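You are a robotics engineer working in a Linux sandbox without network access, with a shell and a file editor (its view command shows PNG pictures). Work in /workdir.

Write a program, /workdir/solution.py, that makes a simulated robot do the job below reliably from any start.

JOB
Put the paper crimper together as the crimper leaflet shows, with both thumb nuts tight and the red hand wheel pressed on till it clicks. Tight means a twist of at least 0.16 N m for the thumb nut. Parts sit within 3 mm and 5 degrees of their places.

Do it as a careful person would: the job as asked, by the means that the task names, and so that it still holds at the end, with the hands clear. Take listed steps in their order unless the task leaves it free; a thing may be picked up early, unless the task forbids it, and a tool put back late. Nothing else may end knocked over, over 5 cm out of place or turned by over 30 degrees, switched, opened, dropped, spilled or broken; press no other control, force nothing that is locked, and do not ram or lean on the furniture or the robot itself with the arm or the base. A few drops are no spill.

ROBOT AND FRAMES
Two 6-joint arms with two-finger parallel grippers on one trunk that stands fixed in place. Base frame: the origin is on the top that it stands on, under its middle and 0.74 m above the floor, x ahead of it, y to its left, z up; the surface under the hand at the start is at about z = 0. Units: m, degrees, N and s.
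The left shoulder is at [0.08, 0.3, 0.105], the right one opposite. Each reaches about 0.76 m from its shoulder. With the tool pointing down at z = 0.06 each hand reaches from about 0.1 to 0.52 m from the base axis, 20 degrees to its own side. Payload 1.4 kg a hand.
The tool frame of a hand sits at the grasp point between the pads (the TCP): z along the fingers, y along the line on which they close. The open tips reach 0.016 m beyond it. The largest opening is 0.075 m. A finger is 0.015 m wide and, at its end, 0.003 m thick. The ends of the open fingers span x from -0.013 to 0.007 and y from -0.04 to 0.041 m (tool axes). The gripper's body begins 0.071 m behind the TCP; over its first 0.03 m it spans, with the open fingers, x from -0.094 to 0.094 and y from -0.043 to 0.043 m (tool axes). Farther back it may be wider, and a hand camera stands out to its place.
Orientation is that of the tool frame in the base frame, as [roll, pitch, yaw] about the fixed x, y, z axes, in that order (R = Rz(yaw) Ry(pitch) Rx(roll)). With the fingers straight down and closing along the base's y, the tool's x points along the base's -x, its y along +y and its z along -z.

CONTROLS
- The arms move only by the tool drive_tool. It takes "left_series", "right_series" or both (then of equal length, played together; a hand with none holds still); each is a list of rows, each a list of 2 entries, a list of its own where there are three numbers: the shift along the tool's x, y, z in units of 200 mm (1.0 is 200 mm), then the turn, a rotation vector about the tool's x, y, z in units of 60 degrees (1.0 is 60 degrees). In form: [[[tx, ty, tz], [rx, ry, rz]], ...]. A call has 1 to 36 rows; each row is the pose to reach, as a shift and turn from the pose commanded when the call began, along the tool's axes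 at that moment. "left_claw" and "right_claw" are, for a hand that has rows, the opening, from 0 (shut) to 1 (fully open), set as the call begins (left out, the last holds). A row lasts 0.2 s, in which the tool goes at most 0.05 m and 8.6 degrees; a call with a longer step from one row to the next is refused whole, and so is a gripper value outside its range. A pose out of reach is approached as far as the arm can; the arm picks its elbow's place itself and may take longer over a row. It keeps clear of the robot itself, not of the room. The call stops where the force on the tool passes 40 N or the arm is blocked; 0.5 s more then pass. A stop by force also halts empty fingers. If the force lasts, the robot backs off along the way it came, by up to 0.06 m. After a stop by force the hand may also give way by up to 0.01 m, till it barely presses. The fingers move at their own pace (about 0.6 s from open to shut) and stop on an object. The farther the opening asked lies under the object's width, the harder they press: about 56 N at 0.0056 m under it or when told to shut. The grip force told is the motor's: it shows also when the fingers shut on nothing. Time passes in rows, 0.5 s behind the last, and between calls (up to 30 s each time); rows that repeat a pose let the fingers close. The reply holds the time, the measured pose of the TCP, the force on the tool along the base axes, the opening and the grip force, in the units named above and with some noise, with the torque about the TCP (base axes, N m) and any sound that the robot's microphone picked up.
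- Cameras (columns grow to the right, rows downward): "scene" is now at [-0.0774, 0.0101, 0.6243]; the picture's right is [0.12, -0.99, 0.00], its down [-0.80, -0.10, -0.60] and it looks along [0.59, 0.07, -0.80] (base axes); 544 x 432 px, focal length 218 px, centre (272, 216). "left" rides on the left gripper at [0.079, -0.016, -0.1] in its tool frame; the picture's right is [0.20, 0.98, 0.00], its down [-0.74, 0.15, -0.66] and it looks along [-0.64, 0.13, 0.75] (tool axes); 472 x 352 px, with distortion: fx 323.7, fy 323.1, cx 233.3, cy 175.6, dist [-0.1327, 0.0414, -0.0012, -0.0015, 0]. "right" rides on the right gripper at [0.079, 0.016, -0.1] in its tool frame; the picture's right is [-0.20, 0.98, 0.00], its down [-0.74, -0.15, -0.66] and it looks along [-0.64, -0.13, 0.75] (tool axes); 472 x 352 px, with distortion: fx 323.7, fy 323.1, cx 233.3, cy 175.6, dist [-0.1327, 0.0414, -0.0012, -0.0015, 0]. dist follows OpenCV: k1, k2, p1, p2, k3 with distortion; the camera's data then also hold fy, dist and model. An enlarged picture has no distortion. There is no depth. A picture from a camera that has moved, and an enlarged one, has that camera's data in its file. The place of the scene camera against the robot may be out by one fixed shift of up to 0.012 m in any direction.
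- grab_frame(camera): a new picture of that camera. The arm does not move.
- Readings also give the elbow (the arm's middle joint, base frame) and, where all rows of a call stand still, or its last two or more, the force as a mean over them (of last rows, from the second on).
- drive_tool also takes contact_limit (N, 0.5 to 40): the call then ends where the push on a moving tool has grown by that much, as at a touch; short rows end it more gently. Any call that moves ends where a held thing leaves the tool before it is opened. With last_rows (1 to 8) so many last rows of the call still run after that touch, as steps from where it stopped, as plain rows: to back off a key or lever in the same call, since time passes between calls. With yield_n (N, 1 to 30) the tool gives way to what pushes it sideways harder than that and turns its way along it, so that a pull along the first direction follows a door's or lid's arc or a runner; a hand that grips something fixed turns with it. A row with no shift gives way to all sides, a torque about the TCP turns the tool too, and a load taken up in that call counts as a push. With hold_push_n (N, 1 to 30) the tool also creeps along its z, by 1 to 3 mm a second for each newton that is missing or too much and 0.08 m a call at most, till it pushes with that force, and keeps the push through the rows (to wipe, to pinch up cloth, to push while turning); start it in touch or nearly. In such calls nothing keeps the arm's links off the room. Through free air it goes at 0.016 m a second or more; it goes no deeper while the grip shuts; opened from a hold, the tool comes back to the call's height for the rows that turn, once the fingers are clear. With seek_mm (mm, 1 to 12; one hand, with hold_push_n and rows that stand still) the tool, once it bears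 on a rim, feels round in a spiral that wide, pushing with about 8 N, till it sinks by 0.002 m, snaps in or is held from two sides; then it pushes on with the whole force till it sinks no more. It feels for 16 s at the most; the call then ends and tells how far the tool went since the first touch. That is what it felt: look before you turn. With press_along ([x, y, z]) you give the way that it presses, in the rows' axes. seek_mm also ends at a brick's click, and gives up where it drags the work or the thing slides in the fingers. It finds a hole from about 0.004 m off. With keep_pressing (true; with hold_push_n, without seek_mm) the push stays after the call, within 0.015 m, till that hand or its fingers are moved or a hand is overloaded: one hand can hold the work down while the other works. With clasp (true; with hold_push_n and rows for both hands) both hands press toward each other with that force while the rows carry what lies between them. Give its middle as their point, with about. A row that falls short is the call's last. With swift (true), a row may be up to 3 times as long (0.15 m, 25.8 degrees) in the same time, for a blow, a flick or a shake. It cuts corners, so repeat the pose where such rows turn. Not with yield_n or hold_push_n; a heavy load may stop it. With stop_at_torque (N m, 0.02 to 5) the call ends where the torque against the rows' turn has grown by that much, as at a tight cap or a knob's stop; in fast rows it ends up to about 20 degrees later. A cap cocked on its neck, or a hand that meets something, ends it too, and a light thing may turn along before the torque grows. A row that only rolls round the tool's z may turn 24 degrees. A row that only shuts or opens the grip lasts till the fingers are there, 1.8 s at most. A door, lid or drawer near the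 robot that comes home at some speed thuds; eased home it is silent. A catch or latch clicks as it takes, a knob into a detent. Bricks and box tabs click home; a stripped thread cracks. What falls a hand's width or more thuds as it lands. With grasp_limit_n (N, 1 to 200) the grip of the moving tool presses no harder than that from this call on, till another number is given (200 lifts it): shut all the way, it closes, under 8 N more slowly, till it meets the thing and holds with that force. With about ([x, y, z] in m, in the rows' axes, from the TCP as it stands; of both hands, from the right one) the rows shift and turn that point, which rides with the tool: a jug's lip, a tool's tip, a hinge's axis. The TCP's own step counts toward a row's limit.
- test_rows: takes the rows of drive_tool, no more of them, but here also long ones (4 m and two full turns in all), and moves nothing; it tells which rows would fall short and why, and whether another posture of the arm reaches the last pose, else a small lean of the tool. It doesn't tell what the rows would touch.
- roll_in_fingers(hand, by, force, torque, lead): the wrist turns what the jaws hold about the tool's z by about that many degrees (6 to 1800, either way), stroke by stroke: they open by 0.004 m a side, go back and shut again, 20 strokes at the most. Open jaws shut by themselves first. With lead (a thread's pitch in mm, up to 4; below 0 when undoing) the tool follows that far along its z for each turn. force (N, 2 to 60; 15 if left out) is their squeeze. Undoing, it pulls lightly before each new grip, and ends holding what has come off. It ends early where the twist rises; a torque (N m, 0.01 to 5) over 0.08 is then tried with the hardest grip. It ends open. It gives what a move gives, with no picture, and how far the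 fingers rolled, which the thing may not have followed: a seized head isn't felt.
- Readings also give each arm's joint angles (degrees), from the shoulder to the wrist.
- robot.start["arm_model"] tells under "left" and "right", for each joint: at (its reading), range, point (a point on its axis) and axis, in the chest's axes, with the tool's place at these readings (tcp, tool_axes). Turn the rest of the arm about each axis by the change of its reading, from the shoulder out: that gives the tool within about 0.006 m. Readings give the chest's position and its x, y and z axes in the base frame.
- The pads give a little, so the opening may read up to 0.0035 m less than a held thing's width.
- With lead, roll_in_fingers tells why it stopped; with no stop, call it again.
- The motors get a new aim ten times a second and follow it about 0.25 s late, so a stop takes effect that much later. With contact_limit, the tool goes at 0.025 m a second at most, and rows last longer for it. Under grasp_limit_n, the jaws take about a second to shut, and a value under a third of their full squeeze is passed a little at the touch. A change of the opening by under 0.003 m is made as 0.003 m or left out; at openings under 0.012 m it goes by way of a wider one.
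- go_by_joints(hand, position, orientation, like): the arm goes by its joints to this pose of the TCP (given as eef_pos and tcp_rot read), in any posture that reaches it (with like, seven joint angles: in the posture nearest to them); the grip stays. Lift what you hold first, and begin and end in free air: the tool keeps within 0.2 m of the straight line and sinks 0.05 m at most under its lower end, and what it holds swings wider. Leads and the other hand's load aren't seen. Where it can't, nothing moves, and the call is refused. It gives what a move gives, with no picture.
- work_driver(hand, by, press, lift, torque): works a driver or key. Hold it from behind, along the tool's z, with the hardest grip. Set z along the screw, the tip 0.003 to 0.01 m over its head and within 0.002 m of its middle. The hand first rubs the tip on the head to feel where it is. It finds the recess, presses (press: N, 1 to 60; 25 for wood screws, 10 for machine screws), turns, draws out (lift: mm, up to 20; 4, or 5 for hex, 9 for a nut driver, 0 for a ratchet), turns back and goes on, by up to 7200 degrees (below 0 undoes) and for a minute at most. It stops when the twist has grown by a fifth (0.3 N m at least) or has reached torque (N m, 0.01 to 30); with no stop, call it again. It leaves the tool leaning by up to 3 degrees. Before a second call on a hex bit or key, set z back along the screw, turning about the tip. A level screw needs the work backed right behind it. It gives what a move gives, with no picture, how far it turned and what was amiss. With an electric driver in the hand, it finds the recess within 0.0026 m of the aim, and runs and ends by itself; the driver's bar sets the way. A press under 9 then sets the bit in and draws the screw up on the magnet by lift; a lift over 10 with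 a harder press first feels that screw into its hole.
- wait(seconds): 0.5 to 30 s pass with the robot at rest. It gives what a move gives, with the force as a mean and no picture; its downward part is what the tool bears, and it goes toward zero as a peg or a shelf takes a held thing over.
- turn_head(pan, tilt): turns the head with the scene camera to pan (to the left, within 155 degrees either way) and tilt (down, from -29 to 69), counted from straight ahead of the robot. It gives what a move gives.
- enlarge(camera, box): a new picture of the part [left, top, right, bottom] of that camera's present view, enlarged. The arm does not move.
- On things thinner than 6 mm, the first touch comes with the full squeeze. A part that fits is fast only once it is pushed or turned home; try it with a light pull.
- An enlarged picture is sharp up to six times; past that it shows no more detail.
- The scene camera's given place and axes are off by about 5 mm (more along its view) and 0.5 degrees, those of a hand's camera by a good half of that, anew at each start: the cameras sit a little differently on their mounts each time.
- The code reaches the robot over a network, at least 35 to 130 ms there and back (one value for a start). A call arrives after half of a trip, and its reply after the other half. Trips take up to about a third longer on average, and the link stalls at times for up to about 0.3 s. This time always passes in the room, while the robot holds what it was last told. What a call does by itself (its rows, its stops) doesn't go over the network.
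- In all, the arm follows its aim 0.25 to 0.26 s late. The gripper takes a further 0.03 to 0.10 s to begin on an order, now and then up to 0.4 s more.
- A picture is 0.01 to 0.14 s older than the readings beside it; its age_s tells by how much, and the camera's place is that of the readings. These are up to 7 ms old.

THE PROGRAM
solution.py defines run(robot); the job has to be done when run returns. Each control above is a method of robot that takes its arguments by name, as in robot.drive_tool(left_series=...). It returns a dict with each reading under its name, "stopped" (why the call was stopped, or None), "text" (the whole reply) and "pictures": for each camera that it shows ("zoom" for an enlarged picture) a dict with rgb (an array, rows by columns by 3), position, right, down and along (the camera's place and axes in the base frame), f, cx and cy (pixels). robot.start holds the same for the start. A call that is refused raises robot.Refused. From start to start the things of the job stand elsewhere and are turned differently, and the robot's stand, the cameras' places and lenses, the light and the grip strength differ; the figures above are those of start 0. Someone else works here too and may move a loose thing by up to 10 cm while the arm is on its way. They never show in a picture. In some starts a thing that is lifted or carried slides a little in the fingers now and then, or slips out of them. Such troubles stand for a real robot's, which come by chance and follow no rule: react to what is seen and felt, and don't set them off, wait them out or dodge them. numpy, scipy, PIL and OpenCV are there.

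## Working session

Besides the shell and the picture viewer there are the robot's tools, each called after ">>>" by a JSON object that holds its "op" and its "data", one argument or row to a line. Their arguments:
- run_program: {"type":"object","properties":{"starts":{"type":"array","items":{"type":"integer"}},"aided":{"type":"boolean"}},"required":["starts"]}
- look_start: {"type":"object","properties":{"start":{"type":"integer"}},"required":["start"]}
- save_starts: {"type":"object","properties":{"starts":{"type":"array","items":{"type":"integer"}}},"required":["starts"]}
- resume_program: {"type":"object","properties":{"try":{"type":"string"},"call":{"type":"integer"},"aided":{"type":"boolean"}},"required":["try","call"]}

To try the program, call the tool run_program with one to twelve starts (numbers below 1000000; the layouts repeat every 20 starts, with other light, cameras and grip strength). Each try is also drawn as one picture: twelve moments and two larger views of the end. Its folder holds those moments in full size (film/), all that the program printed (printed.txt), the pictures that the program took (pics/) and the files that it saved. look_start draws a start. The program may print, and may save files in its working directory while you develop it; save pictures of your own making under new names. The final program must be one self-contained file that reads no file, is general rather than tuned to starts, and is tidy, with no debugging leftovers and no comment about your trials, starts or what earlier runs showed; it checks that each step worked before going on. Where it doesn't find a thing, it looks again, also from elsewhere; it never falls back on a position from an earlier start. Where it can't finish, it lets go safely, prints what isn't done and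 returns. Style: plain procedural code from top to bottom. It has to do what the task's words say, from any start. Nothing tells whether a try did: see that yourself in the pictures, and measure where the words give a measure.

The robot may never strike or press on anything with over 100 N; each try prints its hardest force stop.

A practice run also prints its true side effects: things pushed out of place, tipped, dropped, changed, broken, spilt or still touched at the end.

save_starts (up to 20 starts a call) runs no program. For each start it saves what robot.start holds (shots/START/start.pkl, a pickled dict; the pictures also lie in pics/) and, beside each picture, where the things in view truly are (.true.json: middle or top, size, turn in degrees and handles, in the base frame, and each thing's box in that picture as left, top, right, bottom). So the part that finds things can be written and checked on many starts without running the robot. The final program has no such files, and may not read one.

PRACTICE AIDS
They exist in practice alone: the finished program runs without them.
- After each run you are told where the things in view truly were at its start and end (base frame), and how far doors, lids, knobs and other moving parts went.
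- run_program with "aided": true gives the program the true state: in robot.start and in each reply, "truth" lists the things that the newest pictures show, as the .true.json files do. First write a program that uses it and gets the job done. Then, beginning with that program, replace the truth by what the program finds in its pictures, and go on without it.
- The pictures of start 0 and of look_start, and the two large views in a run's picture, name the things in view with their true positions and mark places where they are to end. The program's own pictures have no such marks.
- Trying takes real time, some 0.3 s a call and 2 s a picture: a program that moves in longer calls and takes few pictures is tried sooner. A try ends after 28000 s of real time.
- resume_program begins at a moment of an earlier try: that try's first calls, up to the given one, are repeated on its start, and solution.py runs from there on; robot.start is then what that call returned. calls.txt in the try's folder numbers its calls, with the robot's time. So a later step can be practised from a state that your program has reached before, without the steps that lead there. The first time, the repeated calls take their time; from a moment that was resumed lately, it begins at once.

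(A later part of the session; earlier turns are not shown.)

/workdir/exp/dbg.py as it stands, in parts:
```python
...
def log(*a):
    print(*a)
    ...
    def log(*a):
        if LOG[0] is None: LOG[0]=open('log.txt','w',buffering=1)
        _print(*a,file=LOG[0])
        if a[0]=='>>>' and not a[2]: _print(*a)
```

```bash
cd /workdir; cat src/50_arm.py; cat src/80_job.py
```

```text
# ---------------------------------------------------------------- where a hand truly is

FULL_OPENING = 75 * MM
PLAY = np.array([0.16, 0, 0, 0, 0.11, 0.08]) * DEG
FRICTION = np.array([0.62, 1.15, 0.9, 0.9, 0.85, 0.77]) * DEG
STIFFNESS = np.array([80, 80, 80, 10, 10, 10])
JERK = np.array([0.15, 0.25, 0.2, 0.15, 0.15, 0.15]) * DEG
WANDER = np.array([0.12, 0.1, 0.1, 0.15, 0.12, 0.15]) * DEG


def read_pose(reading, name):
    return pose(reading[name + "_eef_pos"], Rotation.from_euler("xyz", reading[name + "_tcp_rot"], degrees=True).as_matrix())


def make_arm(start, name):
    """The errors are those of the joints' zeros, of the arm's foot, of the tool and of the joints' passing give."""
    chain, T = chain_of(start, name), read_pose(start, name)
    tool, q = frame(T), joints_for(chain, T)
    doubt = np.r_[np.array([0.5, 0.5, 0.6, 4, 1.5, 2]) * DEG, spread(15, 0.7), spread(2, 0.4), WANDER]
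    arm = Record(name=name, side=1 if name == "left" else -1, chain=chain, tool=tool, q=q, command=T, play=np.zeros(6),
                 lead=np.array([-FRICTION, FRICTION]), errors=np.zeros(24), doubt=np.diag(doubt ** 2), opening=FULL_OPENING,
                 camera=frame(inverse(T) @ camera_pose(start["pictures"][name]), tool), held=None, touching=False,
                 snags=[], jaws=[frame(pose(s * FULL_OPENING / 2 * Y), tool) for s in SIDES])
    arm.things = list(zip(FINGERS + KNUCKLES, arm.jaws * 2)) + [(PALMS[arm.side], tool), (LENS, arm.camera)]
    return arm


def hand_at(arm, T, opening):
    jaws = [frame(T @ pose(s * opening / 2 * Y)) for s in SIDES]
    return list(zip(FINGERS + KNUCKLES, jaws * 2)) + [(PALMS[arm.side], frame(T)), (LENS, frame(T @ arm.camera.pose))]


def links(arm):
    """Rough shapes of the upper arm and the forearm."""
    _, axes, points = forward(arm.chain, arm.q)
    ways = [unit(points[j + 1] - points[j]) for j in (1, 2)]
    return [(LINK, frame(pose(points[j], np.c_[axes[j], np.cross(way, axes[j]), way]))) for j, way in zip((1, 2), ways)]


def foot_error(arm):
    return own_step(pose(arm.chain.points[0]), arm.errors[6:12]) @ pose(-arm.chain.points[0])


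def joint_error(arm):
    return arm.errors[:6] + arm.errors[18:] + arm.play


def true_pose(arm, q):
    return own_step(foot_error(arm) @ forward(arm.chain, q + joint_error(arm))[0], arm.errors[12:18])


def readings_for(arm, T):
    """The joint readings at which the tool truly has this pose."""
    q = joints_for(arm.chain, inverse(foot_error(arm)) @ T @ inverse(own_step(np.eye(4), arm.errors[12:18])))
    return None if q is None else q - joint_error(arm)


def learn_pose(arm, cover):
    """Kalman step on the arm's errors from the tool's pose as pictures have just corrected it, with its covariance."""
    seen, before = arm.tool.pose, arm.errors
    axes = np.kron(np.eye(2), seen[:3, :3])
    arm.doubt[18:, 18:] += arm.touching * np.diag(4 * WANDER) ** 2
    noise = 3 * axes @ cover[:6, :6] @ axes.T + np.diag(spread(0.08, 0.04) ** 2)
    for _ in range(3):
        T = true_pose(arm, arm.q)
        joints, foot = tool_rates(arm.chain, arm.q + joint_error(arm)), np.eye(6)
        foot[:3, 3:] = np.cross(np.eye(3), T[:3, 3] - arm.chain.points[0]).T
        rates = np.hstack([joints, foot, np.kron(np.eye(2), T[:3, :3]), joints])
        gain = arm.doubt @ rates.T @ np.linalg.inv(rates @ arm.doubt @ rates.T + noise)
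        arm.errors = before + gain @ (gap(T, seen) + rates @ (arm.errors - before))
    arm.doubt = arm.doubt - gain @ rates @ arm.doubt


def take_reading(arm, reading):
    q = joints_for(arm.chain, read_pose(reading, arm.name))
    kept = np.r_[np.ones(18), np.exp(-np.abs(q - arm.q) / (2 * DEG))]
    arm.errors = arm.errors * kept
    arm.doubt = arm.doubt * np.outer(kept, kept) + np.diag(np.r_[np.full(18, 1e-9), WANDER ** 2 * (1.1 - kept[18:] ** 2)])
    arm.play = np.clip(arm.play - (q - arm.q), -PLAY, PLAY)
    arm.q, arm.opening, arm.reading = q, reading[arm.name + "_grip_width"], read_pose(reading, arm.name)
    arm.tool.pose = true_pose(arm, q)
    for s, jaw in zip(SIDES, arm.jaws):
        jaw.pose = pose(s * arm.opening / 2 * Y)


# ---------------------------------------------------------------- moving against the joints' friction

def call(cell, control, **arguments):
    reply = getattr(cell.robot, control)(**arguments)
    if "left_eef_pos" in reply:
        for arm in cell.arms:
            take_reading(arm, reply)
    cell.clicked |= any(sound in reply.get("text", "") for sound in ("snap", "click"))
    return reply


def rows_for(arm, aims):
    """Rows from the present command; a turn that passes half a circle goes on the same way round."""
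    rows, last = [], np.zeros(3)
    for T in aims:
        shift, tilt = own_gap(arm.command, T).reshape(2, 3)
        last = min(tilt, tilt - 2 * np.pi * unit(tilt), key=lambda vector: np.linalg.norm(vector - last))
        rows.append([list(shift / 0.2), list(last / DEG / 60)])
    return {arm.name + "_series": rows}


def in_reach(cell, arm, aims):
    """Whether the robot would follow these commanded poses, which it doesn't where they come too near its body."""
    return "every row is in reach" in call(cell, "test_rows", **rows_for(arm, aims))["text"]


def restate(cell, arm):
    """A stop leaves the robot's command a little in doubt; a move by joints to the present pose sets it anew."""
    T = arm.command = arm.reading
    with suppress(cell.robot.Refused):
        call(cell, "go_by_joints", hand=arm.name, position=list(T[:3, 3]), like=list(np.insert(arm.q / DEG, 2, 0)),
             orientation=list(Rotation.from_matrix(T[:3, :3]).as_euler("xyz", degrees=True)))


def drive(cell, arm, aims, **options):
    """Sends the commanded poses as rows and keeps track of the command; tells whether all of them were played."""
    for first in range(0, len(aims), 36):
        batch = aims[first:first + 36]
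        if batch[-1] is not arm.command and not in_reach(cell, arm, batch):
            return False
        reply = call(cell, "drive_tool", **rows_for(arm, batch), **options)
        arm.command = batch[-1]
        if reply["stopped"] or "out of reach" in reply["text"]:
            restate(cell, arm)
            return False
    return True


def follow(cell, arm, path, pause=0, **options):
    """After so many still rows, leads the joints through the readings, each ahead by its friction, and then slackens."""
    q, lead, way = arm.q, arm.lead.mean(0), np.zeros(6)
    aims = [q + lead] * pause
    for target in path:
        way = np.where(np.abs(target - q) > 0.02 * DEG, np.sign(target - q), way)
        q, lead = target, arm.lead.mean(0) + way * (arm.lead[1] - arm.lead[0]) / 2
        aims.append(q + lead)
    aims += [q + lead] * 3 + [q + arm.lead.mean(0)]
    poses = [arm.command]
    for aim in aims:
        step = gap(poses[-1], forward(arm.chain, within_limits(arm, aim, 0.4))[0])
        length = max(np.linalg.norm(step[:3]) / 0.045, np.linalg.norm(step[3:]) / (8 * DEG))
        count = int(length / (3 if options.get("swift") else 1)) + 1
        poses += [stepped(poses[-1], step * (k + 1) / count) for k in range(count)]
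    done = drive(cell, arm, poses[1:], **options)
    if done and not arm.touching:
        short = np.clip(q - arm.q, -0.6 * DEG, 0.6 * DEG) * (way != 0)
        arm.lead += short * np.where(np.outer([-1, 1], way) > 0, 0.6, 0.25)
        arm.lead = np.clip(arm.lead, np.array([-FRICTION, FRICTION]) - DEG, np.array([-FRICTION, FRICTION]) + DEG)
    return done


def between(arm, q0, q1, pace):
    """Readings from q0 to q1 that start and end softly, at about pace metres a row."""
    length = max(np.abs(q1 - q0).max() * 0.22, np.linalg.norm(gap(true_pose(arm, q0), true_pose(arm, q1))[:3]))
    count = int(1.4 * length / pace) + 1
    return [q0 + (q1 - q0) * (0.5 - 0.5 * np.cos(np.pi * (k + 1) / count)) for k in range(count)]


def slide(cell, arm, T, pace=0.008, **options):
    """Moves the tool in a straight line; tells whether it could go all the way."""
    start = true_pose(arm, arm.q)
    step = gap(start, T)
    count = int(max(np.linalg.norm(step[:3]), 0.15 * np.linalg.norm(step[3:])) / pace) + 1
    path = [readings_for(arm, stepped(start, step * (k + 1) / count)) for k in range(count)]
    done = follow(cell, arm, [within_limits(arm, q) for q in path if q is not None] or [arm.q], **options)
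    return done and path[-1] is not None


def within_limits(arm, q, margin=2):
    return np.clip(q, arm.chain.limits[:, 0] + margin * DEG, arm.chain.limits[:, 1] - margin * DEG)


def key_rates(arm, key):
    """How a frame that rides on the tool moves, along its own axes, for a unit turn of each joint."""
    T, rates = true_pose(arm, arm.q), tool_rates(arm.chain, arm.q + joint_error(arm))
    rates[:3] += np.cross(rates[3:].T, T[:3, :3] @ key[:3, 3]).T
    return np.kron(np.eye(2), (T @ key)[:3, :3].T) @ rates


def nudge(cell, arm, key, miss, tolerance):
    """Takes out a small miss with as few joints as will do, since each joint that moves jerks a little."""
    rates, miss, choices = key_rates(arm, key) / tolerance[:, None], miss / tolerance, []
    for bits in range(1, 64):
        used = (bits >> np.arange(6)) % 2 == 1
        A = rates * used
        by = np.linalg.solve(A.T @ A + np.eye(6) / (4 * DEG) ** 2, A.T @ miss)
        choices.append((((miss - A @ by) ** 2).sum() + 0.5 * ((A * JERK) ** 2).sum(), bits, by))
    return follow(cell, arm, [within_limits(arm, arm.q + min(choices)[2])])


def settle(cell, arm, key, goal, tolerance, tries=6):
    """Nudges till, going by the joints' readings, the key frame is at the goal; in free air a marked tilt goes first."""
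    for _ in range(tries):
        miss = own_gap(true_pose(arm, arm.q) @ key, goal)
        tilted = not arm.touching and (np.abs(miss[3:]) > 1.33 * np.maximum(tolerance[3:], DEG)).any()
        if (np.abs(miss) < tolerance).all() or not nudge(cell, arm, key, miss, tolerance * np.repeat([1 + 3 * tilted, 1], 3)):
            break


def lean(cell, arm, force):
    """Tenses the joints' springs till the tool, where something holds it, bears on that with this force."""
    q0 = joints_for(arm.chain, arm.command)
    q1 = arm.q + arm.lead.mean(0) + tool_rates(arm.chain, arm.q)[:3].T @ force / STIFFNESS
    return drive(cell, arm, [forward(arm.chain, q0 + (q1 - q0) * min(1, k / 6))[0] for k in range(1, 9)])


def claw(arm, opening):
    return {arm.name + "_claw": float(np.clip(opening / FULL_OPENING, 0, 1))}


def set_opening(cell, arm, opening):
    drive(cell, arm, [arm.command] * 3, **claw(arm, opening))


# ---------------------------------------------------------------- the job

def get_ready(cell):
    """Finds the board, from other head angles if need be, and learns the arms' errors; tells whether that worked."""
    found = find_board(cell, cell.robot.start["pictures"]["scene"])
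    for arm in cell.arms:
        mounted = learn_mount(cell, arm)
        park(cell, arm)
        if not mounted:
            learn_mount(cell, arm)
    for pan, tilt in ((0, 54), (-15, 50), (15, 50)):
        if not found:
            call(cell, "turn_head", pan=pan, tilt=tilt)
            picture = call(cell, "grab_frame", camera="scene")["pictures"]["scene"]
            cell.eye.pose, cell.stand.pose, cell.stand.parent = camera_pose(picture), np.eye(4), cell.board
            found = find_board(cell, picture)
    if found:
        survey(cell)
        scan(cell, cell.parts)
        for arm in cell.arms:
            calibrate(cell, arm)
            park(cell, arm)
        hunt(cell, cell.parts)
    return found


def hunt(cell, parts, least=SURE):
    """Searches the board and the table round it with the hands' cameras till these parts are known."""
    for x, y, z, heading in ((110, 130, 120, 90), (-110, 150, 120, 90), (30, 300, 130, 90), (0, 200, 150, 0)):
        for arm in cell.arms:
            missing = [part for part in parts if not part.known]
            goal = pose(np.array([x, y * arm.side, z]) * MM, hand_axes(-heading * arm.side, 5))
            if missing and travel(cell, arm, cell.board.pose @ goal, **claw(arm, FULL_OPENING)):
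                locate_hand(cell, arm)
                view = photo(cell, arm)
                for part in missing:
                    search(cell, part, view, arm, least)
            park(cell, arm)


def next_move(cell, step):
    """Looks for the step's part, ever more thoroughly, and plans the next move with it; None if there is none."""
    parts = [step.part] if step.part else [part for part in cell.parts if part.name == step.name and not part.placed]
    for height in (0, step.stop, step.entry) if step.part else ():
        if not step.part.known:
            shows_at(cell, step.part, seat_of(cell, step, height))
    for look_for, least in ((scan, SURE), (hunt, SURE), (scan, LIKELY), (hunt, LIKELY)):
        look_for(cell, parts, least)
        way = choose(cell, step, [part for part in parts if part.known])
        if way:
            return way
        forget_snags(cell)
    return next(filter(None, (clear_away(cell, part) for part in parts if part.known)), None)


def check_seat(cell, arm, step):
    """Draws the open hand back and looks whether the part stays in its seat."""
    part = step.part
    part.frame.pose = seat_of(cell, step) if height_of(cell, step, part) < 4 * MM else part.frame.pose
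    for by in (step.entry + 0.012 if step.name.endswith("roller") else 0.028, 0.015):
        back_off(cell, arm, step, by)
        arm.touching = False
        if look_at(cell, arm, part):
            return is_in_line(cell, step, part)
    park(cell, arm)
    return shows_at(cell, part, seat_of(cell, step))


def fit_part(cell, way, step):
    """Puts the held part in and fastens it; tells whether it ends in its seat."""
    arm, part = way.arm, way.part
    step.part, step.twin = part, way.put.twin
    done = insert(cell, arm, step)
    if done and part.form is NUT:
        done = screw(cell, way, step)
    elif done and part.form is WHEEL:
        done = press(cell, arm)
    if arm.held and not done:
        if arm.touching and holds(arm):
            arm.snags.append(way.goal @ way.put.twin @ way.grip.pose)
            back_off(cell, arm, step, max(step.entry + 0.015 - height_of(cell, step, part), GAP))
        arm.touching = False
        return False
    let_go(cell, arm, way.put.opening)
    return check_seat(cell, arm, step) and done


def attempt(cell, step):
    """Makes one move with the step's part, to its seat or to a handier pose; tells whether there was one to make."""
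    way = next_move(cell, step)
    if way is None:
        return False
    arm, part = way.arm, way.part
    if take(cell, way):
        if not has_entered(cell, step, part):
            withdraw(cell, arm, HOVER * Z)
        if holds(arm) and not way.direct:
            lay_down(cell, arm, way.goal @ way.put.twin, way.put.opening)
        elif holds(arm) and fit_part(cell, way, step):
            part.frame.pose, part.frame.parent = inverse(cell.stand.pose) @ part.frame.pose, cell.stand
            part.placed, cell.clicked = True, False
            forget_snags(cell)
    free_hand(cell, way)
    return True


def is_done(step):
    return step.part is not None and step.part.placed


def review(cell, steps, view):
    """Counts the latest steps as undone where their parts, in plain view and not yet fastened, have left their seats."""
    done = list(filter(is_done, steps))
    pending = [step.part for step in steps if step.part and not step.part.placed]
    if any(not part.known or part.frame.pose[2, 3] > 0.05 for part in pending):
        return
    for step in done:
        if step.name == done[-1].name and not step.stop:
            part, others = step.part, surroundings(cell)
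            fit([view], [part.thing], others, [(part.frame, looseness(part, 0.5, 0.5))])
            share, count = support([view], [part.thing], others)
            if share < 0.55 and count > 40:
                part.frame.pose, part.frame.parent = world(part.frame), None
                part.placed = part.known = False


def assemble(cell, steps):
    """Works through the leaflet, beginning a step anew where its part is missed, lost, won't go in or leaves its seat."""
    while True:
        for arm in cell.arms:
            park(cell, arm)
        review(cell, steps, survey(cell))
        if all(map(is_done, steps)):
            return
        step, *later = dropwhile(is_done, steps)
        step.tries += 1
        buried = any(is_done(other) and other.name != step.name for other in later)
        if buried or step.tries > 24 or not attempt(cell, step):
            return


def run(robot):
    cell, steps = make_cell(robot), make_steps()
    try:
        if get_ready(cell):
            assemble(cell, steps)
    except robot.Refused as refusal:
        print("A move was refused:", refusal)
    for arm in cell.arms:
        if arm.held:
            let_go(cell, arm, arm.opening + 0.012)
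        park(cell, arm)
    undone = [step.label for step in steps if not is_done(step)]
    print("Not done: " + ", ".join(undone) + "." if undone else "The crimper is put together.")
```

View /workdir/runs/053_start54/L106.jpg

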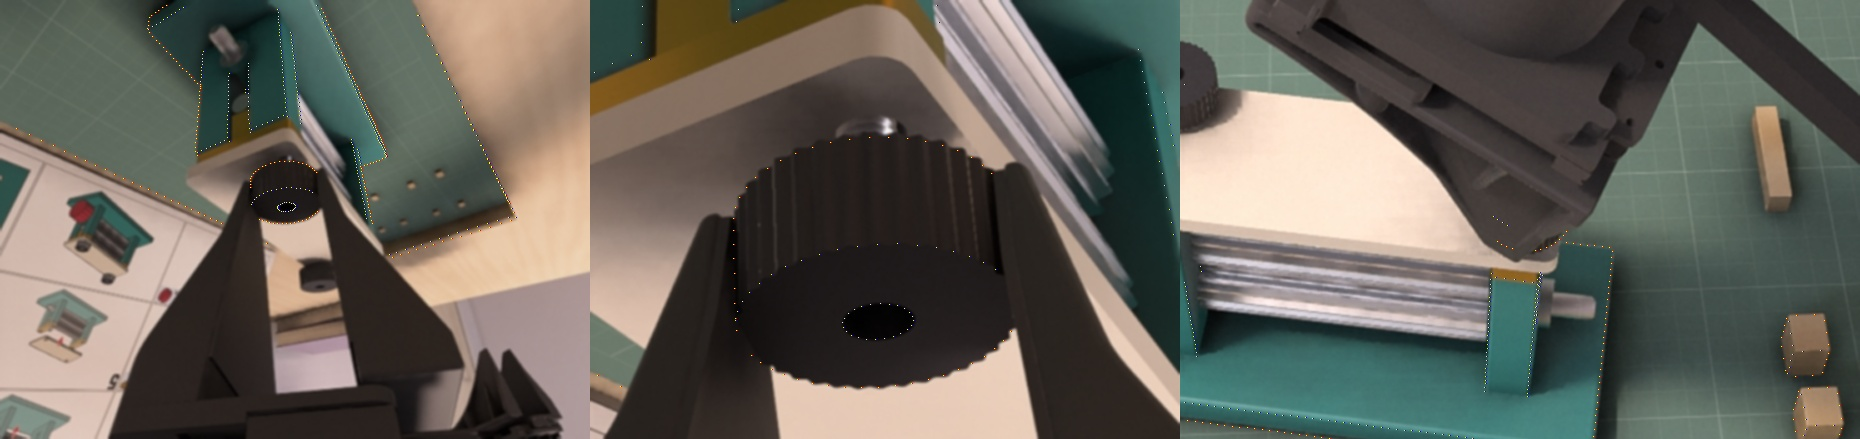

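```bash
cd /workdir; cat > /tmp/nutlog.py <<'E'
import glob,re
for f in sorted(glob.glob('runs/0[345]*/log.txt')):
    L=open(f).read().split('\n');nut=False
    for i,l in enumerate(L):
        if l.startswith('> choose'): nut='thumb nut' in l and 'direct' in l
        if nut and re.match(r'   s \[-?0.0 -?0.0 4.0\]',l):
            prev=[x for x in L[max(0,i-2):i] if x.startswith(' L')]
            nxt=[x for x in L[i+1:i+3] if x.startswith(' L')]
            g=lambda x:x[0].split('at ')[-1] if x else ''
            print(f[5:16],g(prev),l.split('short')[1][:50],'->',g(nxt))
E
python /tmp/nutlog.py | cut -c1-200; grep -h -B1 "^> insert" runs/05[23]*/log.txt runs/048*/log.txt | grep "thumb" | sed 's/.* at //' | tr '\n' ' '
```

```text
053_start54 [-17.5 -56.6 124.1 -0.6 0.4 75.3]  [0.1 0.0 3.9 0.1 -0.1 -0.0] F [1 -0 -4]  w 24.2 -> [-17.7 -56.9 124.5 -0.7 0.5 75.3]
053_start54 [-17.8 -56.7 124.7 -0.5 0.0 74.9]  [-0.1 -0.2 1.3 -0.1 0.1 -0.0] F [0 0 -2]  w 24.2 -> [-17.4 -55.8 127.2 -0.5 -0.3 75.0]
053_start54 [-17.8 -57.0 124.6 -0.6 0.6 73.2]  [-0.1 0.1 4.0 0.2 -0.1 -0.1] F [-2 -3 -5]  w 24.0 -> [-17.9 -57.0 124.6 -0.7 0.7 73.4]
053_start54 [-17.7 -56.3 124.5 -0.6 0.0 74.8]  [-0.4 -0.5 2.0 0.3 -0.2 -0.1] F [-0 -1 -1]  w 24. -> [-17.5 -56.1 126.6 -0.7 0.4 74.9]
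053_start54 [-17.5 -56.8 124.3 -0.9 0.3 75.4]  [-0.3 -0.2 3.9 0.5 -0.4 0.0] F [-1 0 -4]  w 24.2 -> [-17.5 -56.7 124.4 -0.8 0.5 75.4]
053_start54 [-17.7 -56.4 124.5 -0.9 0.3 75.1]  [-0.9 -1.1 -0.7 -0.2 0.2 -0.0] F [-1 -1 -2]  w 24 -> [-17.1 -55.4 129.5 -0.9 0.2 75.1]
053_start54 [-17.6 -56.8 124.6 -0.8 0.4 75.0]  [-0.1 0.2 3.8 0.1 0.0 0.0] F [-1 -2 -6]  w 24.6 -> [-17.6 -56.9 124.8 -0.9 0.5 75.0]
[16.3 55.3 122.8 0.2 0.7 -29.9] [-17.2 -55.2 122.2 -0.4 -0.6 65.9] [16.7 55.0 122.8 -0.2 -0.0 60.2] [-18.4 -56.1 123.4 -0.3 0.4 44.8] [16.4 55.3 122.5 0.0 0.1 -29.1] [-17.9 -55.0 123.0 -0.1 -0.1 -45.1] [16.7 55.1 122.8 -0.3 0.2 -30.2] [-17.3 -55.2 122.3 -0.3 0.7 44.9] [17.0 55.2 122.8 0.1 -0.0 -45.3] [-17.2 -54.8 128.7 -1.1 0.0 77.0] [-17.5 -56.3 123.0 -0.4 0.0 74.1] [15.9 54.6 123.3 -0.0 0.1 74.7] [-17.2 -55.1 122.3 -0.0 0.2 63.1] [16.6 55.3 123.0 -0.0 0.2 -30.2] [-17.3 -55.2 122.2 -0.1 0.5 60.3] [15.9 54.8 123.1 -0.0 0.1 74.9] [-17.2 -55.2 122.4 0.6 0.5 49.0] [16.4 55.4 122.9 0.6 0.1 -34.4] [-17.9 -55.1 123.1 0.1 0.3 -30.2] [15.7 55.0 123.4 -0.0 0.6 -15.3] [-17.3 -55.3 122.1 -0.2 0.4 45.0] [16.0 54.8 123.0 -0.4 0.1 75.3] [-17.1 -55.0 122.1 -0.4 0.3 43.5] [16.5 54.6 122.7 -0.2 0.2 58.1] [-17.3 -55.2 122.4 -0.5 0.5 25.0] [15.8 55.0 122.9 -0.2 0.0 74.4] [-17.1 -55.1 121.9 -0.4 0.6 44.2] [16.6 55.3 122.5 0.7 0.2 -30.2] [-17.2 -55.1 122.3 0.4 -0.0 59.4] [16.8 55.4 123.0 -0.1 -0.2 -44.8] [-17.1 -55.2 122.3 -0.0 0.0 58.0] [16.0 55.6 122.8 0.2 -0.3 75.1] [-17.3 -55.2 122.4 -0.3 0.3 44.4] [16.6 55.2 122.3 0.3 0.5 -30.5] [-17.3 -55.2 122.4 -0.1 0.2 44.1] [15.4 54.8 123.1 0.0 0.1 74.5] [-17.2 -55.1 122.1 0.2 0.1 43.2] [16.5 55.0 122.6 -0.1 0.7 44.6] [-17.4 -55.2 122.2 0.2 0.9 24.8] 
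```

```bash
cd /workdir; for f in runs/048*/log.txt runs/053*/log.txt runs/04[0-7]*/log.txt; do echo -n "${f:5:12} "; grep "^> review" $f | sed 's/.*stand //' | awk '{gsub(/[\[\]]/,""); printf "%s,%s,%s | ", $1,$2,$6}' | rev | cut -c1-100 | rev; echo; done | grep -v '^$' | head -50; grep -n "GAP\b.*=" src/*.py | head -3; cat src/60_find.py | sed -n 1,175p
```

```text
048_start40/ 
048_start44/ 
048_start45/ 
048_start46/ 
048_start47/ 
048_start48/ 
048_start49/ 
048_start50/ 
053_start41/ 
053_start42/ 
053_start51/ 
053_start52/ 
053_start54/ 
053_start55/ 
053_start56/ 
053_start57/ 
053_start58/ 
053_start59/ 
053_start60/ 
053_start65/ 
040_start21/ 
040_start22/ 
040_start24/ 
040_start27/ 
040_start28/ 
040_start29/ 
040_start30/ 
040_start53/ 
041_start24/ 
042_start20/ 
042_start31/ 
042_start32/ 
042_start36/ 
042_start37/ 
042_start38/ 
042_start39/ 
042_start43/ 
044_start36/ 
045_start36/ 
046_start32/ 
047_start20/ 
src/65_plan.py:5:HOVER, GAP = 40 * MM, 4 * MM


# ---------------------------------------------------------------- finding the loose parts

SURE, LIKELY = 0.82, 0.7
WORK_AREA = plane_grid(np.arange(-265, 178, 2.5), np.arange(-380, 381, 2.5), 20) * MM


def resting(part, axes, place):
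    """The part with these axes, lying on the level surface at this place."""
    return pose(place - (part.form.corners @ axes[2]).min() * Z, axes)


def likely_places(cell, view, part, bearers):
    """Places on the table or the bearers where the view shows a patch of the part's material that nothing accounts for."""
    grid, eye = carry(cell.board.pose, WORK_AREA), world(view.frame)[:3, 3]
    others = [thing for thing in surroundings(cell) + view.robot + [cell.trunk] if all(thing is not b for b in bearers)]
    uv = project(view, grid)
    tint = sample(view.tints[part.form.tint], uv) * in_view(view, uv)
    covered = np.zeros(tint.shape, np.uint8)
    covered[tint > 0.05] = hidden(on_ray(eye, grid[tint > 0.05], 11 * MM), eye, others)
    tint *= 1 - cv2.dilate(covered, np.ones((3, 3)))
    width = 0.25 * np.sort(np.ptp(part.form.corners, axis=0))[1] / (2.5 * MM)
    patch = cv2.GaussianBlur(tint, (0, 0), width) - 0.7 * cv2.GaussianBlur(tint, (0, 0), 3 * width)
    places = []
    for _ in range(12):
        if patch.max() > 0.12:
            peak = grid.reshape(-1, 3)[patch.argmax()]
            patch[np.linalg.norm(grid - peak, axis=2) < max(0.02, 0.5 * part.radius)] = 0
            ray = on_ray(eye, peak, np.arange(120, -2, -1)[:, None] * MM)
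            place = ray[np.argmax(depth_outside(ray, bearers + [(BOARD, cell.board), (TABLE, cell.board)]) < 0.7 * MM)]
            if not bearers or place[2] > (MAT_TOP + 2) * MM:
                places.append(place)
    return places


def likely_poses(view, part, place, rest):
    """Poses of that rest near the place, with how well the outline of each fits the part's material; best first."""
    eye, found = world(view.frame)[:3, 3], []
    width = max(1.8 * MM * view.f / np.linalg.norm(place - eye), 1.5)
    tint = cv2.GaussianBlur(view.tints[part.form.tint], (0, 0), width / 2)
    reach = max(0.012, 0.45 * part.radius)
    shifts = plane_grid(*[np.arange(-reach, reach, 2 * MM)] * 2, 0).reshape(-1, 3)
    for yaw in np.arange(0, 1 if abs(rest[2] @ part.round_about) > 0.9 else 360, min(12, 0.4 / part.radius)):
        T = resting(part, turn(Z, yaw) @ rest, place)
        T[:3, 3] = on_ray(eye, place, T[2, 3])
        line = outline(view, (part.form, frame(T)), [])
        k = np.flatnonzero(line.rim)
        k = k[::len(k) // 90 + 1]
        if len(k) > 10:
            uv = line.uv[k] + (project(view, T[:3, 3] + shifts) - project(view, T[:3, 3]))[:, None]
            score = (sample(tint, uv - width * line.normal[k]) - sample(tint, uv + width * line.normal[k])).mean(1)
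            found.append((score.max(), shifted(T, shifts[score.argmax()])))
    return sorted(found, key=lambda item: -item[0])


def looseness(part, shift, tilt):
    """A part's spread. A turn about its own axis shows only on the lobed wheel; for the others it is left out."""
    return spread(shift, np.where(part.round_about, 7 if part.form is WHEEL else 1e-4, tilt))


def set_down(cell, part, eye):
    """Shifts the part a little along the line of sight, so that it bears on what is under it; tells whether it then does."""
    way, things = unit(part.frame.pose[:3, 3] - eye), [thing for thing in obstacles(cell, part) if thing[0] is not LEAFLET]
    shifts = np.arange(-12, 8.1, 1) * MM
    gaps = np.array([distance([(part.form, frame(shifted(part.frame.pose, by * way)))], things) for by in shifts])
    best = np.argmin((shifts / 5) ** 2 + gaps ** 2)
    part.frame.pose = shifted(part.frame.pose, shifts[best] * way)
    return abs(gaps[best]) < 2.5 * MM


def best_pose(view, part, place, others):
    """Fits the most likely distinct poses of each rest and leaves the part at the best one; returns its support."""
    best = (0, part.frame.pose)
    for k, rest in enumerate(part.rests):
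        tried = []
        for _, T in likely_poses(view, part, place, rest):
            if len(tried) < 3 and not any(np.abs(gap(T @ S, old)[3:]).max() < 20 * DEG for old in tried for S in part.twins):
                tried.append(T)
                level = frame(pose(T[:3, 3]))
                flat = (level, spread(4, (0.2, 0.2, 0.01 if abs(rest[2] @ part.round_about) > 0.9 else 7)))
                part.frame.pose, part.frame.parent = pose(axes=T[:3, :3]), level
                for free, doubt in ((flat, 0), ((part.frame, looseness(part, 3, 7)), 0.06)):
                    fit([view], [part.thing], others, [free], rounds=(12, 8, 5, 3))
                    part.frame.pose, part.frame.parent = world(part.frame), None
                    share, count = support([view], [part.thing], others)
                    score = share * min(count / 50, 1) - 0.03 * (k > 0) - doubt
                    best = max(best, (score, part.frame.pose), key=lambda item: item[0])
    part.frame.pose = best[1]
    return best[0]


def face_by_bore(view, wheel, others):
    """The wheel's outline is the same either way round; its bore faces the camera only if a spot shows in its middle."""
    T, eye = wheel.frame.pose, world(view.frame)[:3, 3]
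    facing = T[:3, 1] @ unit(eye - T[:3, 3])
    toward, away = [T, T @ pose(axes=turn(Z, 180))][::1 if facing > 0 else -1]
    circles = np.array([carry(toward, axle(radius, 10, 10)[:32]) for radius in (1.5, 3, 6, 8)])
    uv, others = project(view, circles), [thing for thing in others + view.robot if thing is not wheel.thing]
    if abs(facing) > 0.3 and in_view(view, uv).all() and not hidden(circles[2], eye, others).any():
        light = sample(view.chroma[..., 2], uv)
        contrast = np.abs(light - np.median(light[2:]))
        wheel.frame.pose = toward if contrast[:2].mean() > contrast[2:].mean() + 0.08 else away


def close_up(cell, arm, part, T):
    return photo(cell, arm, around(T[:3, 3], 1.4 * part.radius + 0.01))


def guesses(cell, view, part):
    """The likeliest poses of the part in a wide view, each with its place on the ground: on the table, then on the stand."""
    built = [other.thing for other in cell.parts if other.placed and other.form.tint != part.form.tint]
    for bearers in ([], cell.fixture[:1] + built):
        found = []
        for place in likely_places(cell, view, part, bearers):
            poses = [item for rest in part.rests for item in likely_poses(view, part, place, rest) if item[0] > 0.15]
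            found += [(*max(poses, key=lambda item: item[0]), place[2])] if poses else []
        for _, T, height in sorted(found, key=lambda item: -item[0])[:3]:
            yield T, on_ray(world(view.frame)[:3, 3], T[:3, 3], height)


def search(cell, part, view, arm=None, least=SURE):
    """Looks for the part in a wide view, then in enlarged ones; it is known if more than the least of its outline shows."""
    part.known = False
    others, found = surroundings(cell), None
    for T, place in guesses(cell, view, part):
        close = close_up(cell, arm, part, T)
        score = best_pose(close, part, place, others)
        if score > least and set_down(cell, part, world(view.frame)[:3, 3]):
            least, found = score, (part.frame.pose, close)
        if least > 0.88:
            break
    if found:
        part.frame.pose, part.known = found[0], True
        if part.form is WHEEL:
            part.frame.pose = max(found[0], found[0] @ pose(axes=turn(Z, 180)), key=lambda T: T[1, 1])
            face_by_bore(found[1], part, others)
    return part.known


def shows_at(cell, part, T):
    """Whether the scene camera shows the part at about this pose, where it then is taken to be."""
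    view, others, part.frame.pose = close_up(cell, None, part, T), surroundings(cell), T
    fit([view], [part.thing], others, [(part.frame, looseness(part, 0.5, 1))])
    share, count = support([view], [part.thing], others)
    part.known = share > SURE and count > 40
    return part.known


def overview(cell):
    return photo(cell, None, carry(cell.board.pose, WORK_AREA.reshape(-1, 3)))


def survey(cell):
    """Brings the poses of the stand and the loose parts up to date; returns a close view of the stand."""
    wide = overview(cell)
    for shift, yaw in ((10, 5), (45, 10), (20, 15)):
        if support([wide], cell.fixture[:1], surroundings(cell))[0] < 0.6:
            fit([wide], cell.fixture[:1], [], [(cell.stand, sliding(shift, yaw))], rough=True)
    close = photo(cell, None, carry(cell.stand.pose, STAND.corners * 1.2))
    fit([wide, close], cell.fixture, surroundings(cell), [(cell.board, sliding(1, 0.3)), (cell.stand, sliding(2, 1.5))])
    for part in cell.parts:
        if part.known and not part.placed:
            before, (share, count) = part.frame.pose, support([wide], [part.thing], surroundings(cell))
            if share < 0.6 and count > 15 and not search(cell, part, wide):
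                part.frame.pose, part.known = before, True
    return close


def scan(cell, parts, least=SURE):
    """Searches the scene camera's view for those of the parts that are missing."""
    missing = [part for part in parts if not part.known]
    wide = missing and overview(cell)
    for part in missing:
        search(cell, part, wide, None, least)bash: rev: command not found
bash: rev: command not found
bash: rev: command not found
bash: rev: command not found
bash: rev: command not found
bash: rev: command not found
bash: rev: command not found
bash: rev: command not found
bash: rev: command not found
bash: rev: command not found
bash: rev: command not found
bash: rev: command not found
bash: rev: command not found
bash: rev: command not found
bash: rev: command not found
bash: rev: command not found
bash: rev: command not found
bash: rev: command not found
bash: rev: command not found
bash: rev: command not found
bash: rev: command not found
bash: rev: command not found
bash: rev: command not found
bash: rev: command not found
bash: rev: command not found
bash: rev: command not found
bash: rev: command not found
bash: rev: command not found
bash: rev: command not found
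bash: rev: command not found
bash: rev: command not found
bash: rev: command not found
bash: rev: command not found
bash: rev: command not found
bash: rev: command not found
bash: rev: command not found
bash: rev: command not found
bash: rev: command not found
bash: rev: command not found
bash: rev: command not found
bash: rev: command not found
bash: rev: command not found
bash: rev: command not found
bash: rev: command not found
bash: rev: command not found
bash: rev: command not found
bash: rev: command not found
bash: rev: command not found
bash: rev: command not found
bash: rev: command not found
bash: rev: command not found
bash: rev: command not found
bash: rev: command not found
bash: rev: command not found
bash: rev: command not found
bash: rev: command not found
bash: rev: command not found
bash: rev: command not found
bash: rev: command not found
bash: rev: command not found
bash: rev: command not found
bash: rev: command not found
bash: rev: command not found
bash: rev: command not found
bash: rev: command not found
bash: rev: command not found
bash: rev: command not found
bash: rev: command not found
bash: rev: command not found
bash: rev: command not found
bash: rev: command not found
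bash: rev: command not found
bash: rev: command not found
bash: rev: command not found
bash: rev: command not found
bash: rev: command not found
bash: rev: command not found
bash: rev: command not found
bash: rev: command not found
bash: rev: command not found
bash: rev: command not found
bash: rev: command not found
```

```bash
cd /workdir; python - <<'E'
import glob,re
for f in sorted(glob.glob('runs/0[45]*/log.txt')):
    v=[[float(x) for x in l.split('stand [')[1].strip(']\n').split()] for l in open(f) if l.startswith('> review')]
    if len(v)>5: print(f[5:16],' | '.join('%.0f,%.0f,%.0f'%(x[0],x[1],x[5]) for x in v[-4:]))
E
grep -n "fixture" src/*.py | head; cat src/55_look.py | sed -n 1,110p
```

```text
040_start21 1,0,-0 | 1,0,-0 | 1,-0,-0 | 1,0,-0
040_start22 1,0,0 | 1,0,-0 | 1,0,-0 | 1,0,-0
040_start24 0,-0,-0 | 1,0,-0 | 1,0,-0 | 1,0,-0
040_start27 1,-0,-0 | 1,-0,-0 | 1,-0,-0 | 1,-0,-0
040_start28 1,0,-0 | 1,0,-0 | 1,0,-0 | 1,0,-0
040_start29 0,0,-0 | 0,0,0 | 0,0,-0 | 0,0,-0
040_start30 1,0,0 | 1,0,0 | 0,0,-0 | 0,0,-0
040_start53 0,0,-0 | 0,0,-0 | 0,0,-0 | 0,0,-0
042_start20 1,0,0 | 1,0,0 | 1,0,-0 | 1,0,-0
042_start31 1,-0,-0 | 1,0,-0 | 1,0,-1 | 1,0,-1
042_start32 1,0,-0 | 1,0,-0 | 1,0,-0 | 1,0,-0
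042_start36 1,0,-0 | 1,0,-0 | 1,0,-0 | 1,0,-0
042_start37 1,0,0 | 1,-0,-0 | 1,-0,-0 | 0,0,-0
042_start38 1,-0,-0 | 1,0,-0 | 1,-0,-1 | 1,-0,-1
042_start39 1,0,0 | 1,0,-0 | 1,0,-0 | 1,-0,-0
042_start43 0,0,-0 | 0,0,-0 | 0,0,-0 | 1,0,-0
048_start40 0,0,0 | 0,0,-0 | 0,0,-0 | 0,0,-0
048_start44 1,-0,-0 | 1,0,-0 | 1,0,-0 | 1,0,-0
048_start46 0,0,-0 | 1,0,-0 | 0,-0,-0 | -1,-1,-1
048_start47 0,0,-0 | 0,0,-0 | -1,0,-1 | -1,0,-1
048_start48 1,0,-0 | 1,0,-0 | 1,0,-0 | 1,0,-0
048_start49 1,-0,-0 | 1,0,-0 | -0,-0,-1 | -0,-0,-1
048_start50 1,0,-0 | 1,0,-0 | -0,-0,-1 | -0,-0,-1
053_start41 1,0,-0 | 1,-0,-0 | 1,-0,-0 | 1,0,-0
053_start42 0,0,-0 | 0,-0,-0 | 0,-0,-0 | 0,-0,-0
053_start51 1,-0,-0 | 1,-0,-0 | 1,0,-0 | 1,0,-0
053_start52 1,0,-0 | 1,-0,-0 | 1,-0,-0 | 1,0,-0
053_start54 0,0,0 | 0,0,-0 | -7,6,-10 | -7,6,-10
053_start55 1,-0,-0 | 0,-0,-0 | 0,-0,-0 | 0,-0,-0
053_start56 1,-0,-0 | 1,-0,-0 | 1,-0,-0 | 1,-0,-0
053_start57 1,0,-0 | 0,-0,-0 | 0,-0,-0 | 0,0,-0
053_start58 1,-0,-1 | 1,0,-1 | 1,0,-1 | 2,0,-1
053_start59 1,0,-0 | 1,0,-0 | 1,0,-0 | 1,0,-0
053_start60 1,0,-0 | 1,-0,-0 | 1,-0,-0 | 1,0,-0
053_start65 1,0,-0 | 0,0,-0 | 0,0,-0 | 0,0,-0
src/55_look.py:70:    fit(views, cell.fixture[:2], cell.fixture, [(cell.board, sliding(8, 3))], rough=True)
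src/55_look.py:72:        fit(views, cell.fixture, cell.fixture, [(cell.eye, size * spread(8, 0.6))])
src/55_look.py:74:    return min(support(views, [thing], cell.fixture)[0] for thing in cell.fixture[:2]) > 0.52
src/55_look.py:78:    return cell.fixture + [part.thing for part in cell.parts if part.known]
src/55_look.py:93:    fit(views, cell.fixture[:2], others, [(arm.tool, spread(10, 2.8))], rough=True)
src/55_look.py:94:    cover = fit(views, cell.fixture, others, [(arm.tool, spread(2.5, 0.7))])
src/55_look.py:95:    share, count = support(views, cell.fixture[:1], others)
src/55_look.py:109:                  fixture=[(STAND, stand), (MAT, board), (STUDS, stand), (RAILS, board), (PEGS, board)],
src/60_find.py:113:    for bearers in ([], cell.fixture[:1] + built):
src/60_find.py:158:        if support([wide], cell.fixture[:1], surroundings(cell))[0] < 0.6:


# ---------------------------------------------------------------- looking

def bare_mat_colour(cell, view, guess):
    """The colour of the places where the mat should show, or the guess if they are few."""
    uv, camera = plane_grid(*[np.arange(10, size, 20) for size in view.size], 0).reshape(-1, 3)[:, :2], world(view.frame)
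    rays = carry(camera, np.c_[(uv - view.centre) / view.f, np.ones(len(uv))])
    points = on_ray(camera[:3, 3], rays, (MAT_TOP + 1) * MM)
    colours = sample(view.chroma, uv[None])[0]
    bare = (rays[:, 2] < camera[2, 3]) & (depth_outside(points, [(MAT, cell.board)]) < 2 * MM)
    bare &= ~hidden(points, camera[:3, 3], surroundings(cell) + view.robot) & (np.abs(colours - cell.mat_colour)[:, 0] < 0.16)
    return np.median(colours[bare], axis=0) if bare.mean() > 0.06 else guess


def mat_colour_in(view, guess):
    """The cutting mat's colour: the cluster of pixels next to the guess, or the guess if too little mat shows."""
    colours, found = view.chroma[::3, ::3].reshape(-1, 3), np.array(guess)
    for _ in range(4):
        near = (np.abs(colours - found) < [0.07, 0.12, 0.6]).all(1)
        if near.mean() < 0.04:
            return np.array(guess)
        found = np.median(colours[near], axis=0)
    return found if (np.abs(found - guess) < [0.1, 0.13, 1]).all() else np.array(guess)


def photo(cell, arm=None, points=None):
    """A view from a hand's camera, or else the scene camera, enlarged so far as still to show the points."""
    name, node = (arm.name, arm.camera) if arm else ("scene", cell.eye)
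    lens = cell.lenses[name]
    middle, half = lens.size / 2, lens.size / 2
    if points is not None:
        uv = pixels(lens, carry(inverse(world(node)), points))
        half = lens.size / 2 * np.clip(((uv.max(0) - uv.min(0)) / lens.size).max(), 1 / 6, 1)
        middle = np.clip((uv.max(0) + uv.min(0)) / 2, half, lens.size - half)
    corners = [int(round(v)) for v in np.r_[middle - half, middle + half]]
    picture = call(cell, "enlarge", camera=name, box=corners)["pictures"]["zoom"]
    robot = [thing for other in cell.arms for thing in (other.things[:-1] if other is arm else other.things + links(other))]
    view = make_view(picture, node, cell.mat_colour, robot)
    lens.mat_colour = mat_colour_in(view, bare_mat_colour(cell, view, lens.mat_colour) if points is None else lens.mat_colour)
    sort_colours(view, lens.mat_colour)
    return view


def around(point, radius):
    return np.asarray(point) + radius * np.vstack([np.eye(3), -np.eye(3)])


def find_board(cell, picture):
    """Finds the board in the scene camera's picture and corrects that camera's pose by it."""
    view = make_view(picture, cell.eye, (0, 0, 0))
    grid = plane_grid(np.arange(50, 650, 4), np.arange(-600, 600, 4), MAT_TOP) * MM
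    colours = sample(view.chroma, project(view, grid)).reshape(-1, 3)
    red, _, light = (colours - np.median(colours, axis=0)).T
    greener = colours[(red > -0.45) & (red < -0.15) & (light > -1)]
    if len(greener) < 1000:
        return False
    cell.mat_colour = np.median(greener, axis=0)
    sort_colours(view, cell.mat_colour)
    green, best = 1 - 2 * sample(view.tints[WARM], project(view, grid)), (-np.inf,)
    for yaw in range(-24, 25, 3):
        local = plane_grid(*[np.arange(-80, 81) * 4 * MM] * 2, 0) @ turn(Z, yaw)
        outside = np.maximum(np.abs(local[..., 0] - 32 * MM) - 125 * MM, np.abs(local[..., 1]) - 274 * MM)
        score = cv2.filter2D(green, -1, np.float32(np.where(outside < 0, 1, 0) - 2 * ((outside > 0) & (outside < 0.02))))
        best = max(best, (score.max(), yaw, tuple(grid.reshape(-1, 3)[score.argmax()] * [1, 1, 0])))
    cell.board.pose = pose(best[2], turn(Z, best[1]))
    for lens in cell.lenses.values():
        lens.mat_colour = cell.mat_colour
    views = [photo(cell, None, carry(cell.board.pose, form.edges[:, :3] * 1.25)) for form in (MAT, STAND)]
    fit(views, cell.fixture[:2], cell.fixture, [(cell.board, sliding(8, 3))], rough=True)
    for size in (1, 0.3):
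        fit(views, cell.fixture, cell.fixture, [(cell.eye, size * spread(8, 0.6))])
    cell.stand.pose, cell.stand.parent = cell.board.pose, None
    return min(support(views, [thing], cell.fixture)[0] for thing in cell.fixture[:2]) > 0.52


def surroundings(cell):
    return cell.fixture + [part.thing for part in cell.parts if part.known]


def learn_mount(cell, arm):
    """Corrects the hand camera's place on its mount by the open fingers."""
    views = [photo(cell, arm), photo(cell, arm, box(-25, 8, -48, 48, -12, 18) @ arm.tool.pose[:3, :3].T + arm.tool.pose[:3, 3])]
    for view in views:
        view.tints[DARK] = ramp(np.percentile(view.chroma[..., 2], 75) - view.chroma[..., 2], 0.2, 0.5)
    fit(views, arm.things[:2], [], [(arm.camera, spread(3, 0.3))], rough=True)
    return min(support(views, [thing], [])[0] for thing in arm.things[:2]) > 0.5


def locate_hand(cell, arm):
    """Finds the hand's true pose from the stand and the board, however far off the arm's readings are."""
    views, others = [photo(cell, arm)], surroundings(cell)
    fit(views, cell.fixture[:2], others, [(arm.tool, spread(10, 2.8))], rough=True)
    cover = fit(views, cell.fixture, others, [(arm.tool, spread(2.5, 0.7))])
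    share, count = support(views, cell.fixture[:1], others)
    if share > 0.6 and count > 60:
        learn_pose(arm, cover)
    arm.tool.pose = true_pose(arm, arm.q)
    return share > 0.6 and count > 60


def make_cell(robot):
    start, board = robot.start, frame(np.eye(4))
    stand, trunk = frame(np.eye(4), board), (TRUNK, frame(np.eye(4)))
    lenses = {name: Record(f=p["f"], centre=np.array([p["cx"], p["cy"]]), size=np.array(p["rgb"].shape[1::-1]))
              for name, p in start["pictures"].items()}
    return Record(robot=robot, board=board, stand=stand, eye=frame(camera_pose(start["pictures"]["scene"])), lenses=lenses,
                  clicked=False, parts=make_parts(), arms=[make_arm(start, name) for name in ("left", "right")],
                  fixture=[(STAND, stand), (MAT, board), (STUDS, stand), (RAILS, board), (PEGS, board)],
                  room=[(form, board) for form in (RISERS, CHOCKS, BOARD, TABLE, LEAFLET)] + [trunk], trunk=trunk)
```

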